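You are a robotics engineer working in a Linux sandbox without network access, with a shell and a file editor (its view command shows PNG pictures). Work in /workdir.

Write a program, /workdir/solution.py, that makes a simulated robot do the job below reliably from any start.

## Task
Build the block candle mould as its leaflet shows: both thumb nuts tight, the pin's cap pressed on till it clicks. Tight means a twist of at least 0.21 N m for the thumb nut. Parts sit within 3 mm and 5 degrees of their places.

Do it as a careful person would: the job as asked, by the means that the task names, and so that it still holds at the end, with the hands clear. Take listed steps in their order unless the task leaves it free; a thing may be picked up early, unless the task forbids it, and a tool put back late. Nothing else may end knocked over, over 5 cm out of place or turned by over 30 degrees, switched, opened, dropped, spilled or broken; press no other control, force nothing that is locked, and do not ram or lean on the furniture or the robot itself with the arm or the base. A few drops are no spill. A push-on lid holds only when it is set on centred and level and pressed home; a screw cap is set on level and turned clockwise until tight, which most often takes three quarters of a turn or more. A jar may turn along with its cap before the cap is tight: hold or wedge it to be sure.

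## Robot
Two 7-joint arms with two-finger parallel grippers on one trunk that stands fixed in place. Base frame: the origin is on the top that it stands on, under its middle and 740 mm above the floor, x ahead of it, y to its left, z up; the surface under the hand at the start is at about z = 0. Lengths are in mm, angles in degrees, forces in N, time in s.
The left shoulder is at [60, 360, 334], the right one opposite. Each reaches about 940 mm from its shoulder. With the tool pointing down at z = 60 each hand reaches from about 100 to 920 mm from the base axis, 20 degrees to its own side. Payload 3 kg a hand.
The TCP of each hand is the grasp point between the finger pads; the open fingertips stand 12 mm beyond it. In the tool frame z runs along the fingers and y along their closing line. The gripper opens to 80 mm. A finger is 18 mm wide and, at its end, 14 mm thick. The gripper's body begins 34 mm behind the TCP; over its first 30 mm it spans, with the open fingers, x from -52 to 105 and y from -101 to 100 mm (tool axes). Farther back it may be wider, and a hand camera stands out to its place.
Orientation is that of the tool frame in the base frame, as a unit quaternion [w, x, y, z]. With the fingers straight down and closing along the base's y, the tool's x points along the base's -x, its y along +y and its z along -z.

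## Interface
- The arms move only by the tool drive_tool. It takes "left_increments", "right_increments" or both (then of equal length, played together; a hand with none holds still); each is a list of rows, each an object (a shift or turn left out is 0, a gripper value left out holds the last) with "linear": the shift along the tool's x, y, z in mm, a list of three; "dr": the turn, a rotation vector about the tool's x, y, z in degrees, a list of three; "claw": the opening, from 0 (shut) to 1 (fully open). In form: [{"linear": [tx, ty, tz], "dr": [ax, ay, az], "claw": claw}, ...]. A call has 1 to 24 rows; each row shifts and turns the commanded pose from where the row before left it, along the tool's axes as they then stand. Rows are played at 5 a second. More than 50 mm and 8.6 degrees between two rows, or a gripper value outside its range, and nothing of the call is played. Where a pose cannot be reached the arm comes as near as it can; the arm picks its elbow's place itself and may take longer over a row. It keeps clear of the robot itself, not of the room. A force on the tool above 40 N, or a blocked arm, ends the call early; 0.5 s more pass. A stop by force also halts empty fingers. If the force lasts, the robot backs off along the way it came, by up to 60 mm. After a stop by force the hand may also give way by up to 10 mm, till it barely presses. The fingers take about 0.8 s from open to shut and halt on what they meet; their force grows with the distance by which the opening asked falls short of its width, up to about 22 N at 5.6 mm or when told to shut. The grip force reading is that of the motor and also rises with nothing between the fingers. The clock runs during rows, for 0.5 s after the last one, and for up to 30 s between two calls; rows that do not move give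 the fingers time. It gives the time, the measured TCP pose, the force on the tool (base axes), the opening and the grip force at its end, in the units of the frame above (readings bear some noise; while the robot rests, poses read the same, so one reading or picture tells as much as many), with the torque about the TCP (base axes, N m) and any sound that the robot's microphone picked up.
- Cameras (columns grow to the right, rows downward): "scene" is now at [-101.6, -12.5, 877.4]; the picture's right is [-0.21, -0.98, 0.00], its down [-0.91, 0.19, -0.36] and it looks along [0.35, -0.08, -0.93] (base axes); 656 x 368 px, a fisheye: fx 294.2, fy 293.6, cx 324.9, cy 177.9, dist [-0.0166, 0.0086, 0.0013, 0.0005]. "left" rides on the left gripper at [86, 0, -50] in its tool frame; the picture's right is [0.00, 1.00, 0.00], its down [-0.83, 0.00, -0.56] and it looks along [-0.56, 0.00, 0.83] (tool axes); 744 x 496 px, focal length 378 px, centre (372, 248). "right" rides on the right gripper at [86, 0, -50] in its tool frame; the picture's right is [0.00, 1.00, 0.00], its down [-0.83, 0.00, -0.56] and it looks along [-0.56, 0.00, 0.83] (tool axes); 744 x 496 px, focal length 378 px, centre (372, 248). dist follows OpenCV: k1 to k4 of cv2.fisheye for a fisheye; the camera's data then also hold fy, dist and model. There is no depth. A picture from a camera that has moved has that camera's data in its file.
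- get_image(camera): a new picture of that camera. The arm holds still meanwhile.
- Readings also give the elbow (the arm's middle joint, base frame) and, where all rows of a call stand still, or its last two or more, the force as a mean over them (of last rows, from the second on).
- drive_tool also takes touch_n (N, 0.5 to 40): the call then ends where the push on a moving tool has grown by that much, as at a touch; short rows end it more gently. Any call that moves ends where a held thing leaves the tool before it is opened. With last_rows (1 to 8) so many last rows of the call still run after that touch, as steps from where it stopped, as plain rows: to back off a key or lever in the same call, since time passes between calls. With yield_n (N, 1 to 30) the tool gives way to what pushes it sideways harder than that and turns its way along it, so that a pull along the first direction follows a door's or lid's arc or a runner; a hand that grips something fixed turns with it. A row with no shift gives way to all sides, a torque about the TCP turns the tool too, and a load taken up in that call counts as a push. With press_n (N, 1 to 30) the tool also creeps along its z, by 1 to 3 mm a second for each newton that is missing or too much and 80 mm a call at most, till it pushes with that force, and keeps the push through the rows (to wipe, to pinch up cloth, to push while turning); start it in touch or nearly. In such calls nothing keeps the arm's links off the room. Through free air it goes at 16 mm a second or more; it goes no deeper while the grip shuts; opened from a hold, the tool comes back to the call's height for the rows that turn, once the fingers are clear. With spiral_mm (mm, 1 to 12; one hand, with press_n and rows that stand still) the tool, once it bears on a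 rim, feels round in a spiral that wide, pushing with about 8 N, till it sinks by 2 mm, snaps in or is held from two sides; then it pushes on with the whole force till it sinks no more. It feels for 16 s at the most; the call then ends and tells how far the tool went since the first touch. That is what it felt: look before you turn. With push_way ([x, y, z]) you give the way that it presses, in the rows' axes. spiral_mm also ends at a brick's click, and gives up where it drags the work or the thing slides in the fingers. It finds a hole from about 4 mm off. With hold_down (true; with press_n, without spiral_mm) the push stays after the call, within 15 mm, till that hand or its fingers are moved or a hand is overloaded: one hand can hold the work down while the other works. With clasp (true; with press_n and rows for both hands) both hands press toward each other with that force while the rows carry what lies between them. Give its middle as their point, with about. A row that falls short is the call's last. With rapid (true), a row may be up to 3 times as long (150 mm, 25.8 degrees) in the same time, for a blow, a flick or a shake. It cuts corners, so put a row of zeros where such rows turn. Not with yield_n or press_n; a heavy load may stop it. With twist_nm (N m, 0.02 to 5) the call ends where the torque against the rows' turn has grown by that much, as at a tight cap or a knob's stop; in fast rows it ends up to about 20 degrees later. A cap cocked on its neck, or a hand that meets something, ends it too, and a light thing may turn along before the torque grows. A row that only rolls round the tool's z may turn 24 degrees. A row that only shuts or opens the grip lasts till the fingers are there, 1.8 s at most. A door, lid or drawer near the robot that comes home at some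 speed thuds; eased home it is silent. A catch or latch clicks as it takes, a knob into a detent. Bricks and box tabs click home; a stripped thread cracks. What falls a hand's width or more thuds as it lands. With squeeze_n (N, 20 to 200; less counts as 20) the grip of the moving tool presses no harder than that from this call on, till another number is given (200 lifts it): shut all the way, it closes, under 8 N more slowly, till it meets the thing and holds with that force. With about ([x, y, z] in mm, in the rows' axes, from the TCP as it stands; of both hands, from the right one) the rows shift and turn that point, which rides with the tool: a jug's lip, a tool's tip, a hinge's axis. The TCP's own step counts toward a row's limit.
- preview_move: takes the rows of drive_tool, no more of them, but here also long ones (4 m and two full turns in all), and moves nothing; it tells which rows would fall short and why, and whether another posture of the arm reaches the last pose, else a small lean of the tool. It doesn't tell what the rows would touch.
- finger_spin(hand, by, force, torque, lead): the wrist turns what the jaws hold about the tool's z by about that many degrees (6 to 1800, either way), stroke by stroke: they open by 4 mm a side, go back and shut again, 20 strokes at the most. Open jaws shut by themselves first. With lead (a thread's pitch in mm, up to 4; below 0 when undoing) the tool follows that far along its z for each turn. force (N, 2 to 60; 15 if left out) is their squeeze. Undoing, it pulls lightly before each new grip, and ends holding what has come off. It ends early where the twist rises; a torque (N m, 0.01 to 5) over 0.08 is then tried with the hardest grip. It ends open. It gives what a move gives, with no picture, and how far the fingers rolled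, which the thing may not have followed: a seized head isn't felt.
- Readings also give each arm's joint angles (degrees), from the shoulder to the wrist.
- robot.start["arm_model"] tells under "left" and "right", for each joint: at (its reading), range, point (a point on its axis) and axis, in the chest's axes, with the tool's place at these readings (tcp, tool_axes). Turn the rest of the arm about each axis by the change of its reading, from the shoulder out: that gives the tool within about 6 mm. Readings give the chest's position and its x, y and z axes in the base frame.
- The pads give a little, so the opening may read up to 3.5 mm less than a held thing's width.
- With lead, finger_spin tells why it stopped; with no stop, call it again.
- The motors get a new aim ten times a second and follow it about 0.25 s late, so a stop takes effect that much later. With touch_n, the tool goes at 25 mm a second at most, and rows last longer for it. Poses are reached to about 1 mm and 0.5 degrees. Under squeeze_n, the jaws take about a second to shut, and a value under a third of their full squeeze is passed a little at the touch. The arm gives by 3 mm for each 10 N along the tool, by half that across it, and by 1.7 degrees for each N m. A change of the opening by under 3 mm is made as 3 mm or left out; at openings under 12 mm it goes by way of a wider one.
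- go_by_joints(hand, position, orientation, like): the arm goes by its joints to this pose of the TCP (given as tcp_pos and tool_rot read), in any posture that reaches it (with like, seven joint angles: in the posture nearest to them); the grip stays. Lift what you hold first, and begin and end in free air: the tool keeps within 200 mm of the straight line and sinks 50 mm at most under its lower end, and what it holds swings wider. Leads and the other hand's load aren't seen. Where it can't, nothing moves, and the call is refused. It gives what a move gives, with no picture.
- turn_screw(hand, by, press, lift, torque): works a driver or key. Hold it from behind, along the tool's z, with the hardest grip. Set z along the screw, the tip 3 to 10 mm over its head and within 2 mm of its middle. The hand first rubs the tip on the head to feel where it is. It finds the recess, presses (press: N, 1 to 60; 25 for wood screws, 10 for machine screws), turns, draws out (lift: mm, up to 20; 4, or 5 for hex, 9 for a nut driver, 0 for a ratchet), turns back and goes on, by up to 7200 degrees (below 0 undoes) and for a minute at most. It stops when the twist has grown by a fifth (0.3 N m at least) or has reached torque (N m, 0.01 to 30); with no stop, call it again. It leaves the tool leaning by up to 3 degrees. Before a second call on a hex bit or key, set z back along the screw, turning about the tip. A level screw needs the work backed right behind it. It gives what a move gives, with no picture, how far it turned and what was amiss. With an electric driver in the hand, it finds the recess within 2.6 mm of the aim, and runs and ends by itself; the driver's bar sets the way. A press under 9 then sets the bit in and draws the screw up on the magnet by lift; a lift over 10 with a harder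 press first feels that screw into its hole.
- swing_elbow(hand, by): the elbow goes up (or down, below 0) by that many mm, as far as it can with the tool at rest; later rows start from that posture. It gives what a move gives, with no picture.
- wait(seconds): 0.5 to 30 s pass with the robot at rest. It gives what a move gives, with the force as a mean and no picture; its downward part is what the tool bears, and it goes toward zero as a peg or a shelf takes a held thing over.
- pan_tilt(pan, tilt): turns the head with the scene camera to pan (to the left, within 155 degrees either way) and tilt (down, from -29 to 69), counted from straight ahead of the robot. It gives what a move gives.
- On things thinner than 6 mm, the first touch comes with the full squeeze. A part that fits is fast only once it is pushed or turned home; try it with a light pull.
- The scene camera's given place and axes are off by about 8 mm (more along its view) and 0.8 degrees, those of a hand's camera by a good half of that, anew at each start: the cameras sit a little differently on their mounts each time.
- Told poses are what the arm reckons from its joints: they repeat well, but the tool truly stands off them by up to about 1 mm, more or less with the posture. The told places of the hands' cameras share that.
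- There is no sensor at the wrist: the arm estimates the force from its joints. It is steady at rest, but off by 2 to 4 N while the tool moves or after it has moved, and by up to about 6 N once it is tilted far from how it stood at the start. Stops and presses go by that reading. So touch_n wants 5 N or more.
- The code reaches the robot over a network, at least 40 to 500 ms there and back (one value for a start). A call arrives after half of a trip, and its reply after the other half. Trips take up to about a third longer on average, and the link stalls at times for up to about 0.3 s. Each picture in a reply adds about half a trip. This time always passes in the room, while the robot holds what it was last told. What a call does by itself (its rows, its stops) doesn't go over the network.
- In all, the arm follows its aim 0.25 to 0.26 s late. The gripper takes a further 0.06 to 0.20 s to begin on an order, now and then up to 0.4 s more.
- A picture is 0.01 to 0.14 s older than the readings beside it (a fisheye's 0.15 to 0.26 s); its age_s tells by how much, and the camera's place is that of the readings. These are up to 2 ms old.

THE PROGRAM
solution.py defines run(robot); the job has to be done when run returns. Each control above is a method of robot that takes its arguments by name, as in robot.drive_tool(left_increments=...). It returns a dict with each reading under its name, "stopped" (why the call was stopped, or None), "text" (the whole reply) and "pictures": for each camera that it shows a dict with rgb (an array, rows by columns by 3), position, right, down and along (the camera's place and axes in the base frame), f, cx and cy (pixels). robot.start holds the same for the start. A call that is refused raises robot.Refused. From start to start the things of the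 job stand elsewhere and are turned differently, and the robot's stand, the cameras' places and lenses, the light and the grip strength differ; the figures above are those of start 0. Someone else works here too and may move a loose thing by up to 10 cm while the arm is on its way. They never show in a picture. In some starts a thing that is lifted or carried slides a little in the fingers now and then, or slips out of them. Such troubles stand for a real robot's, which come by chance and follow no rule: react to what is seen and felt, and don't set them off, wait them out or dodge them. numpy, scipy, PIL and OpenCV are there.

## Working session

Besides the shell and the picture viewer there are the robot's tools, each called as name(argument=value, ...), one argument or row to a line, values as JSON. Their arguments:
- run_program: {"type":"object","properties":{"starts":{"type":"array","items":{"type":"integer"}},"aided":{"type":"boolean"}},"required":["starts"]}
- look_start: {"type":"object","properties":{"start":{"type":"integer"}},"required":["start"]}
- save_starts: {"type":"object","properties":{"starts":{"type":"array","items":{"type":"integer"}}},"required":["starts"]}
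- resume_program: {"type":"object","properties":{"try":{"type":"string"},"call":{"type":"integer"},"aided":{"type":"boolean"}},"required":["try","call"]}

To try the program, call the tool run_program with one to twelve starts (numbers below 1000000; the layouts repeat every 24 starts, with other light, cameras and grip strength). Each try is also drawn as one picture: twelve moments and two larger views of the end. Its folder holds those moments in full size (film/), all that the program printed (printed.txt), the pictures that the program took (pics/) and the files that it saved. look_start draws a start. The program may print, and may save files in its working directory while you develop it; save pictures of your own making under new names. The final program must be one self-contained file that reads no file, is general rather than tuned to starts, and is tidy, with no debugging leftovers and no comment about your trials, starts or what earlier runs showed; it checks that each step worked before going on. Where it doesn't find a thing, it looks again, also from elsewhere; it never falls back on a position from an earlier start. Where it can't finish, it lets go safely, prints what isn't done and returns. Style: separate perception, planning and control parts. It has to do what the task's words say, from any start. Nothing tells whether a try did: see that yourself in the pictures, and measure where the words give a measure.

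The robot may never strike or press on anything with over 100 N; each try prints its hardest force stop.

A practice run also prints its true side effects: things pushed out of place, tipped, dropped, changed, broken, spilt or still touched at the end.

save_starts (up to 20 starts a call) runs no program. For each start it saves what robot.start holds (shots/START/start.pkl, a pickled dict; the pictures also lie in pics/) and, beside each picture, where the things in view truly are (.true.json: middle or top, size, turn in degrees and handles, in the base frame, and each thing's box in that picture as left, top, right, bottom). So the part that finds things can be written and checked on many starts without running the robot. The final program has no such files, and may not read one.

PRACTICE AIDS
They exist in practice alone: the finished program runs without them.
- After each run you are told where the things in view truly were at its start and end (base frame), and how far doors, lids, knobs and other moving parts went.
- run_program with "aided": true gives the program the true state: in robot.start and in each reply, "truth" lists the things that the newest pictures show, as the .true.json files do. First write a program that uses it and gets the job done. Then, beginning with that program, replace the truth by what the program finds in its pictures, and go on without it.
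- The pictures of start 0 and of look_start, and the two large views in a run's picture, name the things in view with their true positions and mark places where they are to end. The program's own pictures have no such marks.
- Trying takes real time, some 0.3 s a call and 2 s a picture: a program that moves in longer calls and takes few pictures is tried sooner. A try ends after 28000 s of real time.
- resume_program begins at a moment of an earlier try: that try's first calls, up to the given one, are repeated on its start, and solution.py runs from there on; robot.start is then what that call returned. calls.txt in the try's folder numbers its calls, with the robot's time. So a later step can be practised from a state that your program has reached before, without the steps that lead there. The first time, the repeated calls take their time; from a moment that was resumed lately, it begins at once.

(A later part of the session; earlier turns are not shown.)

```bash
cd /workdir; bash dev/sum.sh 056_start117; grep -l leant runs/056*/log.txt; grep -n "gauge\|ACCESS\|##" runs/056_start117/log.txt | cut -c1-200; grep -n "MOVE \|sits\|down" runs/056_start117/log.txt | cut -c1-160 | sed -n 1,60p
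```

```text
== 056_start117
pad:r46(14)>None {Trouble: the right hand was stopped: stopped in row 5 (right hand): the held thing left the tool; the comma} {The pad is no longer in the fingers.} <SEEK pad [139.4 -698.9 -0.6 -0.5 -0.4 -92.9] 0.98 None [0.98, 0.98, 0.98, 0.98]> {The pad is found 26 mm from where it was thought to be, tilted by 0 degrees.} pad:r30(4) pin:r12(2) post:r25(4) post:r(1) post:r(1) {Trouble: there is no free way for the right arm.} post:r(1) post:l(2) flut:r12d17(2) flut:r25d22(4) smoo:r25d17(4) MOVED smooth wall[-0.2 2.1 -2.1 1.1 -0.1 -0.1] dn-1.7 smoo:ld17(4) MOVED smooth wall[0.1 -0.6 -4.4 0.2 -0.1 -0.1] fram:r(1) bar:r(2) SLID[-0.9 -0.0 0.3 0.0 4.1 -0.1] nut:r25(4) SLID[-1.4 -0.0 2.8 0.0 -0.3 0.0] nut:r25(2) nut:r25(3) A:r38 {Trouble: a nut stands 2.2 mm over the bar and took its twist.} A:r38 A:r0 {Trouble: a nut stands 2.2 mm over the bar and took its twist.} A:r0 cap:r25(3) {Trouble: the right hand was stopped: stopped in row 9 (right hand): the held thing left the tool; the comma} {The cap is no longer in the fingers.} <SEEK cap [501.4 -389.5 0.9 -1. -5.6 66.7] 0.9 None [0.84, 0.84, 0.87, 0.9]> {The cap is found 167 mm from where it was thought to be, tilted by 0 degrees.} {Trouble: neither arm has a way to take the cap to its place.} {Trouble: neither arm has a way to take the cap to its place.} {Trouble: neither arm has a way to take the cap to its place.} {Giving up: one step has failed too often.} {Not done: the cap is not in its place.} {cpu 279 wall 2758 clock 1991}
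runs/056_start109/log.txt
88:## Trouble: the right hand was stopped: stopped in row 5 (right hand): the held thing left the tool; the commanded pose is now the measured one.
89:## The pad is no longer in the fingers.
140:## The pad is found 26 mm from where it was thought to be, tilted by 0 degrees.
411:## Trouble: there is no free way for the right arm.
1182:ACCESS right 38 1.0
1198:  gauge 5.26
1297:  gauge 2.23
1298:## Trouble: a nut stands 2.2 mm over the bar and took its twist.
1312:ACCESS right 38 1.0
1330:  gauge 2.01
1369:  gauge 1.67
1371:ACCESS right 0 0.3
1387:  gauge 6.02
1507:  gauge 2.17
1508:## Trouble: a nut stands 2.2 mm over the bar and took its twist.
1519:ACCESS right 0 0.3
1534:  gauge 2.17
1599:  gauge 0.25
1622:## Trouble: the right hand was stopped: stopped in row 9 (right hand): the held thing left the tool; the commanded pose is now the measured one.
1623:## The cap is no longer in the fingers.
1668:## The cap is found 167 mm from where it was thought to be, tilted by 0 degrees.
1675:## Trouble: neither arm has a way to take the cap to its place.
1686:## Trouble: neither arm has a way to take the cap to its place.
1697:## Trouble: neither arm has a way to take the cap to its place.
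1698:## Giving up: one step has failed too often.
1700:## Not done: the cap is not in its place.
56:MOVE pad right at [-24.1    0.    16.81] lean 46 drop 0 cost 13.5 to [ 140. -700.    0.] None
141:MOVE pad right at [15.    0.   20.39] lean 30 drop 0 cost 3.8 to [ 349.47 -391.11   16.42] base
190:  down -0.5
199:  sits [ 0.47 -0.26 -0.25  0.21  0.01 -0.06]
201:MOVE pin right at [  0.     0.   111.61] lean 12 drop 0 cost 1.8 to [ 349.9  -391.43   25.44] base
261:  down -0.5
272:  sits [ 0.28 -0.45 -0.1  -0.09 -0.77  0.  ]
274:MOVE post right at [ 0.    0.   91.68] lean 25 drop 0 cost 4.3 to [ 313.86 -427.55    6.44] base
325:  down -0.5
336:  sits [-0.11 -0.04 -0.33 -0.13  0.13 -0.25]
338:MOVE post right at [ 0.  0. 89.] lean 0 drop 0 cost 0.9 to [ 386.04 -427.32    6.66] base
395:  down 0.5
407:  sits [ 0.04  0.15  0.12 -0.12 -0.12  0.4 ]
409:MOVE post right at [ 0.  0. 89.] lean 0 drop 0 cost 1.4 to [ 385.64 -355.16    6.29] base
412:MOVE post right at [ 0.  0. 89.] lean 0 drop 0 cost 1.4 to [ 385.64 -355.16    6.29] base
467:  down 0.4
479:  sits [-0.04  0.25  0.08 -0.02 -0.1  -0.23]
481:MOVE post left at [ 0.  0. 89.] lean 0 drop 0 cost 2.5 to [ 313.36 -355.41    6.06] base
569:  down 0.1
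579:  sits [-0.17 -0.02 -0.36 -0.15 -0.06 -0.01]
581:MOVE fluted wall right at [ 0.    0.   84.61] lean 12 drop 17 cost 1.9 to [ 384.37 -391.46   21.06] base
649:  down -0.6
660:  sits [ 0.38 -0.4   0.08 -0.36  0.06 -0.23]
662:MOVE fluted wall right at [ 0.    0.   85.68] lean 25 drop 22 cost 3.6 to [ 313.92 -391.19   21.17] base
733:  down -0.5
745:  sits [-0.36  0.1   0.04  0.43 -0.08  0.58]
747:MOVE smooth wall right at [ 0.    0.   85.68] lean 25 drop 17 cost 3.9 to [ 349.58 -427.08   21.42] base
814:  down -1.7
826:  sits [-0.12 -0.02  0.06 -0.27 -0.03 -0.16]
828:MOVE smooth wall left at [ 0.  0. 83.] lean 0 drop 17 cost 3.6 to [ 349.64 -355.49   20.86] base
895:  down 0.5
905:  sits [ 0.75 -0.07 -0.01  0.32  0.23  0.16]
907:MOVE frame right at [-60.   0.  13.] lean 0 drop 0 cost 0.7 to [ 348.44 -391.75  106.68] base
961:  down -0.1
971:  sits [ 0.57  0.3  -0.88  0.23  0.06 -0.27]
973:MOVE bar right at [-45.   0.  13.] lean 0 drop 0 cost 1.9 to [ 349.7  -390.95  117.05] base
1043:  down 1.2
1052:  sits [ 0.55 -0.19  0.76 -0.   -0.11  0.01]
1054:MOVE nut right at [ 0.    0.   17.68] lean 25 drop 0 cost 3.9 to [ 271.57 -392.2   132.13] base
1078:MOVE nut right at [-0.24  0.24 20.87] lean 25 drop 0 cost 1.7 to [ 271.57 -392.2   132.13] base
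1106:  down -0.3
1115:  sits [ 0.1   0.29 -0.1  -0.01  0.    0.  ]
1117:MOVE nut right at [ 0.    0.   17.68] lean 25 drop 0 cost 3.1 to [ 427.42 -390.86  131.5 ] base
1169:  down -0.2
1180:  sits [-0.35 -0.1  -0.21  0.02 -0.02  0.  ]
1601:MOVE cap right at [ 0.    0.   16.68] lean 25 drop 0 cost 3.0 to [ 349.54 -392.42  136.39] base
```

```bash
cd /workdir && cat src/50_planner.py
```

```text
class Clutter:
    """Points on the skins of the things that an arm has to keep clear of."""

    def __init__(self, things, *others):
        self.points = np.concatenate([[(0, 0, -999)], *others,
                                      *(carry(thing.pose, thing.kind.shape.skin) for thing in things)])
        self.tree = cKDTree(self.points[::3])

    def distance(self, points):
        return np.minimum(self.tree.query(points, distance_upper_bound=150)[0], 150)

    def near(self, pose, reach):
        """The points within a level reach of a pose."""
        return self.points[np.linalg.norm(self.points[:, :2] - pose[:2, 3], axis=1) < reach]


class Scene:
    """What the program knows of the things on the table. A part in a hand is not among them."""

    def __init__(self):
        self.things, self.table = [], None
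        self.rests = []  # the seats on which the frame and the bar were laid out
        self.strangers = np.zeros((0, 3))  # points on things that are no part of the job

    def all_of(self, kind):
        return [thing for thing in self.things if thing.kind is kind]

    @property
    def placed(self):
        """The things whose places are known."""
        return [thing for thing in self.things if not thing.astray and not (thing.on and thing.on.astray)]

    def blockers(self, *without):
        return [(thing.pose, thing.kind.shape.solids) for thing in self.placed if thing not in without]

    def clutter(self, without=None, filled=()):
        """The clutter without one thing, as it will be once some more seats are filled."""
        coming = [Thing(seat.kind, seat.pose) for seat in filled]
        things = [thing for thing in self.things if thing is not without]
        return Clutter(things + coming, self.strangers, ArmModel.PEDESTALS)

    def ground(self, thing):
        """Lays a fallen thing flat and on its ground, where the pictures show it a hair off that."""
        shape, flat = thing.kind.shape, flattened(thing.pose, thing.middle)
        is_flat = thing.kind.period and np.abs(carry(flat - thing.pose, shape.corners)).max() < 4
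        pose, supports = (flat, self.blockers(thing, *self.all_of(LEAFLET))) if is_flat else (thing.pose, ())
        rise = Ground(thing.middle, supports).resting(shape, pose, np.zeros((1, 3)))[0, 2]
        if (-3 if is_flat else -1.5) < rise < 4:
            thing.put(shift(z=rise) @ pose)

    def vacant(self, kind, seats=None):
        """Those of some seats, or else of the rack's slots, that are for a kind and have none like it in them."""
        seats = rack_slots(*self.all_of(RACK)) if seats is None else seats
        return [seat for seat in seats if seat.kind is kind and not self.is_taken(kind, seat.pose)]

    def is_taken(self, kind, pose):
        """Whether a known thing of a kind's shape is about where one at some pose would be."""
        middle = Thing(kind, pose).middle
        return any(np.linalg.norm((thing.middle - middle) * [1, 1, 0.6]) < 14
                   for thing in self.placed if thing.kind.shape is kind.shape)


@dataclass(eq=False)
class Route:
    """A way between a gate high over the table and a pose for work, from which it rises straight up."""
    side: str
    gate: np.ndarray
    above: np.ndarray
    lifted: np.ndarray
    work: np.ndarray
    stroke: list  # the poses that the hand has to go through from the pose for work
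    posture: np.ndarray  # at the gate
    cost: float


@dataclass(eq=False)
class Move:
    """How one arm takes a part to a seat."""
    thing: Thing
    hold: Hold
    fetch: Route
    seat: Seat
    twin: np.ndarray
    drop: float
    bring: Route
    cost: float


GATE_HEIGHT = 330.0
ROOM = box((-400, 680), (-1000, 540), (-400, 1400))  # the arms stay within this
PARKED = {'left': np.array([0, -54, 0, 132, 0, 102, 0.0]), 'right': np.array([-18, -42, -28, 126, -20, 95, -12.0])}
ARM_COSTS = {'right': 0.0, 'left': 2.0}
STROKE = 60.0  # how far a nut is turned in one grip
# How a route may bow on its way up: a climb with a step and a tilt toward a heading, which is 0 away from the
# shoulder, and then the height of its gate.
BOWS = [(40, *bow, GATE_HEIGHT) for bow in ((0, 0, 0), (45, 0, 0), (0, 15, 0), (90, 0, 0), (-45, 0, 0),
                                            (40, 15, 70), (40, 15, -70), (-90, 0, 0), (0, -15, 0))]
BOWS += [(130, 100, 0, 0, GATE_HEIGHT), (170, 116, -36, -11, 190), (125, 160, -35, 0, 190)]
WIDE_BOWS = [(climb, step, tilt, heading, height) for height, heading, (climb, step), tilt in itertools.product(
    (GATE_HEIGHT, 190), sorted(range(-150, 181, 30), key=abs), ((25, 70), (130, 60), (40, 130), (110, 130)), (0, -25))]


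def gap_to_solids(points, pose, solids):
    """The least distance from some points to each of some boxes at a pose, up to 10 mm."""
    local = pose[:3, :3].T @ points.T - (pose[:3, 3] @ pose[:3, :3])[:, None]
    low, high = solids[:, 0].min(axis=0) - 10, solids[:, 1].max(axis=0) + 10
    near = ((local > low[:, None]) & (local < high[:, None])).all(axis=0)
    return box_distance(local.T[near], solids).min(axis=0, initial=10) if near.any() else np.full(len(solids), 10.0)


def hand_is_clear(points, poses, opening):
    solids, berths = hand_solids(opening), ArmModel.BERTHS
    points = np.r_[points, berths[np.abs(berths[:, 1] - poses[0][1, 3]) < 300]]
    needed = np.where(np.arange(len(solids)) < 6, 0.8, 4.0)
    for pose in poses:
        lowest = pose[2, 3] + (solids * pose[2, :3]).min(axis=1).sum(axis=1)
        if (lowest < needed).any() or (
                gap_to_solids(points[points[:, 2] > lowest.min() - 5], pose, solids) < needed).any():
            return False
    return True


def opening_for(hold, taking):
    return min(80.0, max(hold.width + (16 if taking else 8), 13))


def holds_as_it_lies(thing, clutter):
    """More holds for a part that has fallen: from above, with the fingertips as low as its ground allows."""
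    kind, near = thing.kind, clutter.near(thing.pose, 400)
    found = [Hold(shift(z=kind.height) @ turn(x=180) @ hold.pose, hold.width, hold.cost, True)
             for hold in kind.holds if hold.rough and tilt_of(thing.pose) > 170]
    seeds = [hold for hold in kind.holds if hold.pose[2, 2] < -0.999]
    for flip, seed, share, pitch in itertools.product(kind.flips, seeds, (0.55, 0.75, 1), (0, 20, -12, -24, 35, 46)):
        height = share * kind.height if share < 1 else min(seed.pose[2, 3], kind.height - 3)
        pose = thing.pose @ flip @ shift(z=height - seed.pose[2, 3]) @ seed.pose
        across = pose[:3, 1].copy()
        down = unit(across[2] * across - UP)
        pose[:3, :3] = np.c_[np.cross(across, down), across, down]
        for sink in (15, 8, 4, 2.5, 1.2, 0.4) if abs(across[2]) < 0.72 else ():
            work = pose @ shift(z=min(sink - tip_depth(pitch), 0)) @ turn(y=pitch)
            if hand_is_clear(near, [work], opening_for(seed, True)):
                cost = seed.cost + 6 * abs(across[2]) + 2 * share - 1
                found += [Hold(inverse(thing.pose) @ work, seed.width, cost + 5 * rough, rough)
                          for rough in (False, True)]
                break
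    return found


def holds_for(thing, clutter):
    return thing.kind.holds + (holds_as_it_lies(thing, clutter) if thing.fallen else [])


def presses_on(thing):
    """Ways to set the shut fingertips on a part as it lies, on its middle or toward its corners."""
    skin, found, spots = carry(thing.pose, thing.kind.shape.skin), [], [thing.middle]
    for spot in thing.middle + 0.6 * (carry(thing.pose, thing.kind.shape.corners) - thing.middle):
        if all(np.linalg.norm((spot - other)[:2]) > 20 for other in spots):
            spots.append(spot)
    for rank, spot in enumerate(spots):
        top = shift(*spot[:2], skin[np.linalg.norm((skin - spot)[:, :2], axis=1) < 17, 2].max(initial=0))
        found += [Hold(inverse(thing.pose) @ top @ hold.pose, 0, hold.cost + 2 * bool(rank))
                  for hold in DRAGS if hand_is_clear(skin, [top @ hold.pose], 0)]
    return found


def on_table(kind, pose):
    """A part's pose, moved till the part rests on the table with its middle over the origin."""
    return shift(*-carry(pose, [0, 0, kind.height / 2])[:2], -carry(pose, kind.shape.skin)[:, 2].min()) @ pose


def tipped(kind, hold, tilt):
    """How a hand can set a part on the table so near to a tilt that it falls that way: one pose, or none."""
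    leeway, drop = (14, 0.5) if tilt else (32, 5)
    poses = [FINGERS_DOWN @ turn(y=pitch) @ inverse(hold.pose) for pitch in range(-40, 71, 2)]
    for pose in sorted(poses, key=lambda pose: abs(tilt_of(pose) - tilt)):
        if abs(tilt_of(pose) - tilt) > leeway:
            break
        for low in (shift(z=height) @ on_table(kind, pose) for height in (0, drop)):
            if hand_is_clear(np.zeros((0, 3)), [low @ hold.pose], opening_for(hold, False)):
                return [low]
    return []


def stroke_poses(axis, start, angle=STROKE):
    """The poses of a tool that turns a nut clockwise about an upright axis."""
    pivot = shift(*axis[:3, 3])
    return [pivot @ turn(z=-turned) @ inverse(pivot) @ start
            for turned in np.linspace(0, angle, int(abs(angle) / 7.6) + 2)]


def along(step):
    """The motion of a tool that goes through a step, as a function of its first pose."""
    return lambda start: between(start, shift(*step) @ start, 10)


class Planner:
    """Chooses the arm, the hold and the arm's postures for each move of a part."""

    def __init__(self, scene, models):
        self.scene, self.models = scene, models
        self.refused = []  # the routes that the robot said it can't follow
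        self.other_arm = {side: models[other].balls(PARKED[other]) for side, other in itertools.permutations(models)}

    def gaps(self, side, postures, clutter):
        """For each posture, the arm's gaps to its own body, to the other arm and to the room's things."""
        model = self.models[side]
        balls = model.balls(postures)
        room, links = -box_distance(balls, [ROOM])[..., 0], (model.LINK_OF >= 3) & (model.LINK_OF <= 6)
        clear = np.minimum(balls[:, links, 2] - 12, clutter.distance(balls[:, links]) - 7)
        room[:, links] = np.minimum(room[:, links], clear)
        return np.c_[model.own_gap(balls), model.gap_to_arm(balls, self.other_arm[side]),
                     (room - model.RADII)[:, model.LINK_OF >= 3].min(axis=1)]

    def strain(self, side, postures, clutter):
        """How awkward each posture is; infinite where the arm is at a limit or too near anything."""
        model, strain = self.models[side], np.full(len(postures), np.inf)
        usable = np.nan_to_num(model.slack(postures).min(axis=1)) >= 1.5
        if usable.any():
            postures = postures[usable]
            agility = np.linalg.svd(model.jacobians(postures)[1], compute_uv=False)[:, -1]
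            gaps = self.gaps(side, postures, clutter) - [0, 3, 0]
            margins = np.c_[model.slack(postures) / 15, (agility - 15) / 50, (gaps + 2) / [42, 45, 27]]
            costs = 4 * (np.clip(1 - margins, 0, 1) ** 2).sum(axis=1) + np.clip(6 - gaps, 0, 8).sum(axis=1) / 2
            costs += np.abs(postures[:, [2, 4]]).sum(axis=1) / 300
            strain[usable] = np.where(margins.min(axis=1) > 0, costs, np.inf)
        return strain

    def stances(self, side, pose, clutter):
        """The usable postures for a pose, easiest first, and their strains."""
        postures = self.models[side].postures(pose)
        strain = self.strain(side, postures, clutter)
        order = np.argsort(strain)[:np.isfinite(strain).sum()]
        return postures[order], strain[order]

    def trace(self, side, starts, poses, clutter, load=None):
        """Follows poses from several postures. Gives the last postures and the cost of each way."""
        model = self.models[side]
        chain = model.follow(starts, poses)
        worst = self.strain(side, chain.reshape(-1, 7), clutter).reshape(-1, len(starts)).max(axis=0)
        costs = np.maximum(0.3 * worst, worst - 3) + 2.5 * (np.nan_to_num(model.slack(chain)).min(axis=(0, 2)) < 8)
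        usable = np.isfinite(costs)
        if load is not None and usable.any():
            gaps = model.load_gap(chain[::-2, usable].reshape(-1, 7), load).reshape(-1, usable.sum())
            costs[usable] += np.maximum(10 - gaps.min(axis=0), 0) / 2
        return chain[-1], costs

    def sweep_is_clear(self, side, start, end, clutter, load):
        """Whether the arm and its load stay in free air while the joints turn evenly."""
        model = self.models[side]
        postures = np.linspace(start, end, int(np.abs(end - start).max() / 4) + 2)
        hand, tools = model.LINK_OF == 7, model.frames(postures)[-1]
        gaps = [*self.gaps(side, postures, clutter).T,
                (clutter.distance(model.balls(postures)[:, hand]) - model.RADII[hand]).min(axis=1),
                tools[:, 2, 3] - GATE_HEIGHT + 60]
        if load is not None:
            gaps += [clutter.distance([carry(tool, load) for tool in tools]).min(axis=1),
                     model.load_gap(postures, load)]
        return all(gap.min() >= min(12, gap[0], gap[-1]) - 1 for gap in gaps)

    def way(self, side, start, end, load=None):
        """Postures that lead from one posture in free air to another. The load is a held part's points."""
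        clutter = self.scene.clutter()
        if self.sweep_is_clear(side, start, end, clutter, load):
            return [end]
        chance = np.random.default_rng(0)
        for spread in (20, 35, 55):
            vias = start + chance.uniform(0.2, 0.8, (1500, 1)) * (end - start) + chance.normal(0, spread, (1500, 7))
            tools = self.models[side].frames(vias)[-1]
            vias = vias[(tools[:, 2, 3] > GATE_HEIGHT) & (tools[:, 2, 2] < -0.4)]
            vias = vias[self.strain(side, vias, clutter) < 5]
            vias = sorted(vias, key=lambda via: np.linalg.norm(via - start) + np.linalg.norm(via - end))[:30]
            firsts = [via for via in vias if self.sweep_is_clear(side, start, via, clutter, load)]
            lasts = [via for via in vias if self.sweep_is_clear(side, via, end, clutter, load)]
            for first, last in sorted(itertools.product(firsts, lasts), key=lambda pair: pair[0] is not pair[1]):
                if self.sweep_is_clear(side, first, last, clutter, load):
                    return [first, end] if first is last else [first, last, end]
        return None

    def route(self, side, kind, hold, work, rise, opening, clutter, limit=np.inf, stroke=()):
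        """The easiest route by which a hand gets to a part and away again, with it or without, or None."""
        model, near = self.models[side], clutter.near(work, 300)
        if not hand_is_clear(near, [work, *stroke], opening):
            return None
        starts, strain = self.stances(side, work, clutter)
        lifted = between(work, shift(z=rise) @ work, 12)
        if not len(starts) or strain[0] > limit or not hand_is_clear(near, lifted, opening):
            return None
        some = np.unique((np.linspace(0, 1, 26) ** 1.5 * (len(starts) - 1)).astype(int))
        strain = strain[some] + (2 * self.trace(side, starts[some], stroke, clutter)[1] if stroke else 0)
        starts = model.follow(starts[some], lifted[::-2][::-1])[-1]
        usable = np.isfinite(strain + self.strain(side, starts, clutter))
        starts, strain, best = starts[usable], strain[usable], None
        with_part = np.r_[near, carry(work @ inverse(hold.pose), kind.shape.skin)]
        outward = bearing(model.shoulder, work[:3, 3])
        load = None if kind is BASE else carry(inverse(hold.pose), kind.shape.sketch)

        def load_gap(pose):
            return gap_to_solids(near, pose @ inverse(hold.pose), kind.shape.solids).min()

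        least_gap = min(3, load_gap(lifted[-1]) - 1)
        for climb, step, tilt, heading, height in BOWS + WIDE_BOWS * hold.rough if usable.any() else ():
            pivot = upright(*lifted[-1][:3, 3], outward + heading)
            above = pivot @ shift(step, 0, climb) @ turn(y=tilt) @ inverse(pivot) @ lifted[-1]
            gate = shift(z=max(height - above[2, 3], 1)) @ above
            way = between(lifted[-1], above, 15) + between(above, gate, 30)
            if hand_is_clear(with_part, way, opening) and all(load_gap(pose) > least_gap for pose in way):
                ends, costs = self.trace(side, starts, way, clutter, load)
                costs += strain + abs(step) / 150 + abs(tilt) / 25 + 2 * (height < GATE_HEIGHT)
                costs += self.doubt(side, work, ends)
                if costs.min() < (np.inf if best is None else best.cost):
                    best = Route(side, gate, above, lifted[-1], work, stroke, ends[costs.argmin()], costs.min())
                if costs.min() < strain.min() + 1:
                    break
        return best

    def doubt(self, side, work, postures):
        """What it costs more to try a route like some that were refused."""
        costs = np.zeros(len(postures))
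        for route in self.refused:
            if route.side == side and apart(route.work, work) < 20 and tilt_of(inverse(route.work) @ work) < 10:
                same = (np.abs(postures - route.posture).max(axis=1) < 20) & is_near(route.work, work, 3, 3)
                costs += np.where(same, np.inf, 1.2)
        return costs

    def direct(self, thing, seats, grip=None, filled=(), routes=None):
        """The easiest move of a part to one of the seats in one hold, or None.

        With a grip, the part is in that hand already. The move is made once some more seats are filled.
        Routes that were planned before in the same scene can be handed in.
        """
        clutter, kind, best = self.scene.clutter(thing, filled), thing.kind, None
        routes = {} if routes is None else routes

        def route(side, hold, work, rise, opening, limit, sweep=None):
            key = side, rise, opening, *work.round(2).ravel()
            if key not in routes:
                stroke = () if sweep is None else along(sweep)(work)
                routes[key] = self.route(side, kind, hold, work, rise, opening, clutter, limit, stroke)
            return routes[key]

        options = [(grip.side, grip.hold)] if grip else itertools.product(ARM_COSTS, holds_for(thing, clutter))
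        for side, hold in sorted(options, key=lambda option: ARM_COSTS[option[0]] + option[1].cost):
            spent = ARM_COSTS[side] + hold.cost
            limit = np.inf if best is None else best.cost - spent - 0.8
            if limit < 0:
                break
            ends, fetch = list(self.ends(seats, hold, clutter)), None
            if ends and not grip:
                rise = 6 if hold.rough else 36 if thing.on and kind is BAR else 25
                fetch = route(side, hold, thing.pose @ hold.pose, rise, opening_for(hold, True), 2 * limit)
                if fetch is None:
                    continue
                spent += 0.5 * fetch.cost
            for seat, twin, drop, work in ends:
                bring = route(side, hold, work, seat.depth - drop + 16, opening_for(hold, False), limit, seat.sweep)
                cost = np.inf if bring is None else spent + bring.cost + drop / 25
                cost += 0 if seat.tilt is None else abs(tilt_of(twin) - seat.tilt) / 5
                if cost < (np.inf if best is None else best.cost):
                    best = Move(thing, hold, fetch, seat, twin, drop, bring, cost)
        return best

    @staticmethod
    def ends(seats, hold, clutter):
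        """The ways in which the hand has room to set a part on a seat: with the least drop for each twin."""
        twins = None
        for seat in seats:
            near = clutter.near(seat.pose, 300)
            if twins is None:
                twins = seat.kind.twins if seat.tilt is None else tipped(seat.kind, hold, seat.tilt)
            for twin in () if hold.rough and seat.on else twins:
                for drop in seat.drops:
                    work = shift(z=drop) @ seat.pose @ twin @ hold.pose
                    if hand_is_clear(near, [work], opening_for(hold, False)):
                        yield seat, twin, drop, work
                        break

    def free_spots(self, thing, filled=()):
        """Where a part can be set down: in the rack or on its rest, or on bare table where the arms have most room."""
        slots = self.scene.vacant(thing.kind) + self.scene.vacant(thing.kind, self.scene.rests)
        return slots + (self.bare_spots(thing, filled) if thing.fallen or not slots else [])

    def bare_spots(self, thing, filled=()):
        """Seats on the table, where a long part that has fallen lies, and any other part stands."""
        kind, clutter, lies = thing.kind, self.scene.clutter(thing, filled), thing.fallen and thing.kind in RACKED
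        rest = on_table(kind, turn(x=lies * (94 if kind is PIN else 90)))
        radius = np.linalg.norm(carry(rest, kind.shape.corners)[:, :2], axis=1).max()
        spots = lattice(20, 180, 500, 0) + [320, -200, 0]
        spots = spots[(self.scene.table.room(spots) > radius + 8) & (clutter.distance(spots) > radius + 15)]
        yaws = np.arange(0, 360 / len(kind.flips) if lies else kind.period or 1, 45)
        return [Seat(kind, upright(*spot, yaw) @ rest, 0) for spot in self.roomiest(spots, clutter) for yaw in yaws]

    def roomiest(self, spots, clutter):
        """Those few of some spots on the table, well apart, where the arms have most room, best first."""
        reach, chosen = np.linalg.norm(spots[:, :2] - self.models['right'].shoulder[:2], axis=1), []
        merit = (clutter.distance(spots + [0, 0, 90]) + np.minimum(clutter.distance(spots), 70)
                 - np.maximum(np.abs(reach - 440) - 130, 0))
        for spot in spots[np.argsort(-merit)]:
            if len(chosen) < 8 and all(np.linalg.norm(spot - other) > 60 for other in chosen):
                chosen.append(spot)
        return chosen

    def relay(self, thing, seats, grip=None, filled=()):
        """A move that sets a part down where a direct move can take it to one of the seats, or None."""
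        best, found, routes = None, dict(vars(thing)), {}
        for spot in self.free_spots(thing, filled):
            thing.put(spot.pose)
            second = self.direct(thing, seats, None, filled)
            vars(thing).update(found)
            first = second and self.direct(thing, [spot], grip, (), routes)
            if first:
                first.cost += second.cost + 3
                if best is None or first.cost < best.cost:
                    best = first
                if second.cost < 6:
                    break
        return best

    def tip_over(self, thing, grip=None):
        """A move that turns a fallen part from its head onto its side, or from there upright, or None."""
        spots = {tuple(spot.pose[:3, 3]) for spot in self.bare_spots(thing)}
        seats = [Seat(thing.kind, upright(*spot, yaw), 0, tilt=90 * (tilt_of(thing.pose) > 120))
                 for spot in spots for yaw in range(0, 360, 45)]
        return self.direct(thing, seats, grip)

    def can_take(self, thing, clutter):
        return any(self.route(side, thing.kind, hold, thing.pose @ hold.pose, 6, opening_for(hold, True), clutter)
                   for side, hold in itertools.product(ARM_COSTS, holds_for(thing, clutter)))

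    def move(self, things, seats, grip=None):
        """The next move toward having one of some parts on one of some seats, or None."""
        for thing in things:
            if thing.fallen:
                self.scene.ground(thing)
        things = [thing for thing in things if grip or thing.on or self.can_take(thing, self.scene.clutter(thing))]
        moves = [self.direct(thing, seats, grip) for thing in things]
        if not any(move and move.cost < 12 for move in moves):
            moves += [self.tip_over(thing, grip) if thing.overturned else self.relay(thing, seats, grip)
                      for thing in things]
        return min(filter(None, moves), key=lambda move: move.cost, default=None)

    def access(self, part, place, choices, motion=lambda work: ()):
        """The easiest of some holds for work on a part that stays on its ground and the route to it, or None.

        The motion gives the poses that the hand has to go through from its pose for work.
        """
        clutter, best, least = self.scene.clutter(part), None, np.inf
        for side, hold in itertools.product(ARM_COSTS, choices):
            spent, work = ARM_COSTS[side] + hold.cost, place @ hold.pose
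            if not hold.rough and spent < least:
                route = self.route(side, part.kind, hold, work, 30, opening_for(hold, False), clutter,
                                   least - spent, motion(work))
                if route and spent + route.cost < least:
                    best, least = (hold, route), spent + route.cost
        return best

    def steps_out(self, thing, clutter):
        """For each direction, the level steps through which a part can slide to bare table."""
        kind, start = thing.kind, thing.middle * [1, 1, 0]
        near, skin = clutter.near(thing.pose, 400), carry(thing.pose, kind.shape.skin)
        least_gap = min(gap_to_solids(near, thing.pose, kind.shape.solids).min(), 6) - 1.5
        for way in np.c_[ring(1, 24), np.zeros(24)]:
            ahead, steps = start + way * (((skin - start) @ way).max() + 10), []
            for step in np.outer(np.arange(10, 181, 10), way):
                if gap_to_solids(near, shift(*step) @ thing.pose, kind.shape.solids).min() < least_gap:
                    break
                if step @ way >= 30 and self.scene.table.room(ahead + step) > 0:
                    steps.append(step)
            yield np.reshape(steps, (-1, 3))

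    def drag(self, thing):
        """A level step that takes a part out into the open and the access for sliding it so, or None."""
        clutter, start = self.scene.clutter(thing), thing.middle * [1, 1, 0]
        spots = self.roomiest(start + np.concatenate(list(self.steps_out(thing, clutter))), clutter)
        choices = sorted(presses_on(thing), key=lambda hold: hold.cost)
        for sure, step in itertools.product((True, False), [spot - start for spot in spots]):
            if self.can_take(thing.moved(step), clutter) is sure:
                access = self.access(thing, thing.pose, choices, along(step))
                if access:
                    return step, access
        return None

    def rake(self, thing, bar):
        """A move that brings the bar's end behind a part, to push it out into the open from there, or None."""
        clutter, start, seats = self.scene.clutter(thing), thing.middle * [1, 1, 0], []
        skin = carry(thing.pose, thing.kind.shape.skin) - start
        for steps, end, tilt in itertools.product(self.steps_out(thing, clutter), (-1, 1), (0, 25)):
            for step in steps[np.linalg.norm(steps, axis=1) < 125][::-1]:
                tip = upright(*start[:2], 3, bearing((0, 0), step) - 90) @ shift(-10 * end, min(skin @ unit(step)) - 14)
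                pose = tip @ turn(y=-tilt * end) @ shift(90 * end)
                if all(gap_to_solids(clutter.near(swept, 120), swept, BAR.shape.solids).min() > 3
                       for swept in [pose, *along(step)(pose)]):
                    seats.append(Seat(BAR, pose, 0, sweep=step))
                    break
        seats = [seat for seat in seats if self.scene.table.room(start + 1.2 * seat.sweep) > 15]
        return self.direct(bar, [seat for seat in seats if self.can_take(thing.moved(seat.sweep), clutter)])

    def elbow_room(self, base, enough=280):
        """Places a little farther out for a base that is not far enough from the shoulders, best first."""
        columns = np.array([ArmModel.MAST[0, :2], *(model.shoulder[:2] for model in self.models.values())])
        clutter, skin, found = self.scene.clutter(base), carry(base.pose, BASE.shape.skin), []

        def distances(step):
            return np.linalg.norm(base.pose[:2, 3] + step[:2] - columns, axis=1)

        now = distances(np.zeros(2))[1:].min()
        for step in lattice(7, 42, 42, 0) if now < enough else ():
            gap = clutter.distance(skin[::3] + np.outer(np.linspace(0.25, 1, 4), step)[:, None]).min(axis=1)
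            gain = min(distances(step)[1:].min(), enough + 50) - now
            if gain > 15 and gap[-1] > 12 and gap.min() > 8 and np.linalg.norm(step) < 45:
                merit = gain + min(distances(step)[0], 280) + min(gap[-1], 40) / 3 - np.linalg.norm(step) / 4
                found.append((merit, step))
        return [base.pose[:3, 3] * [1, 1, 0] + step for _, step in sorted(found, key=lambda pair: -pair[0])][:24:3]
```

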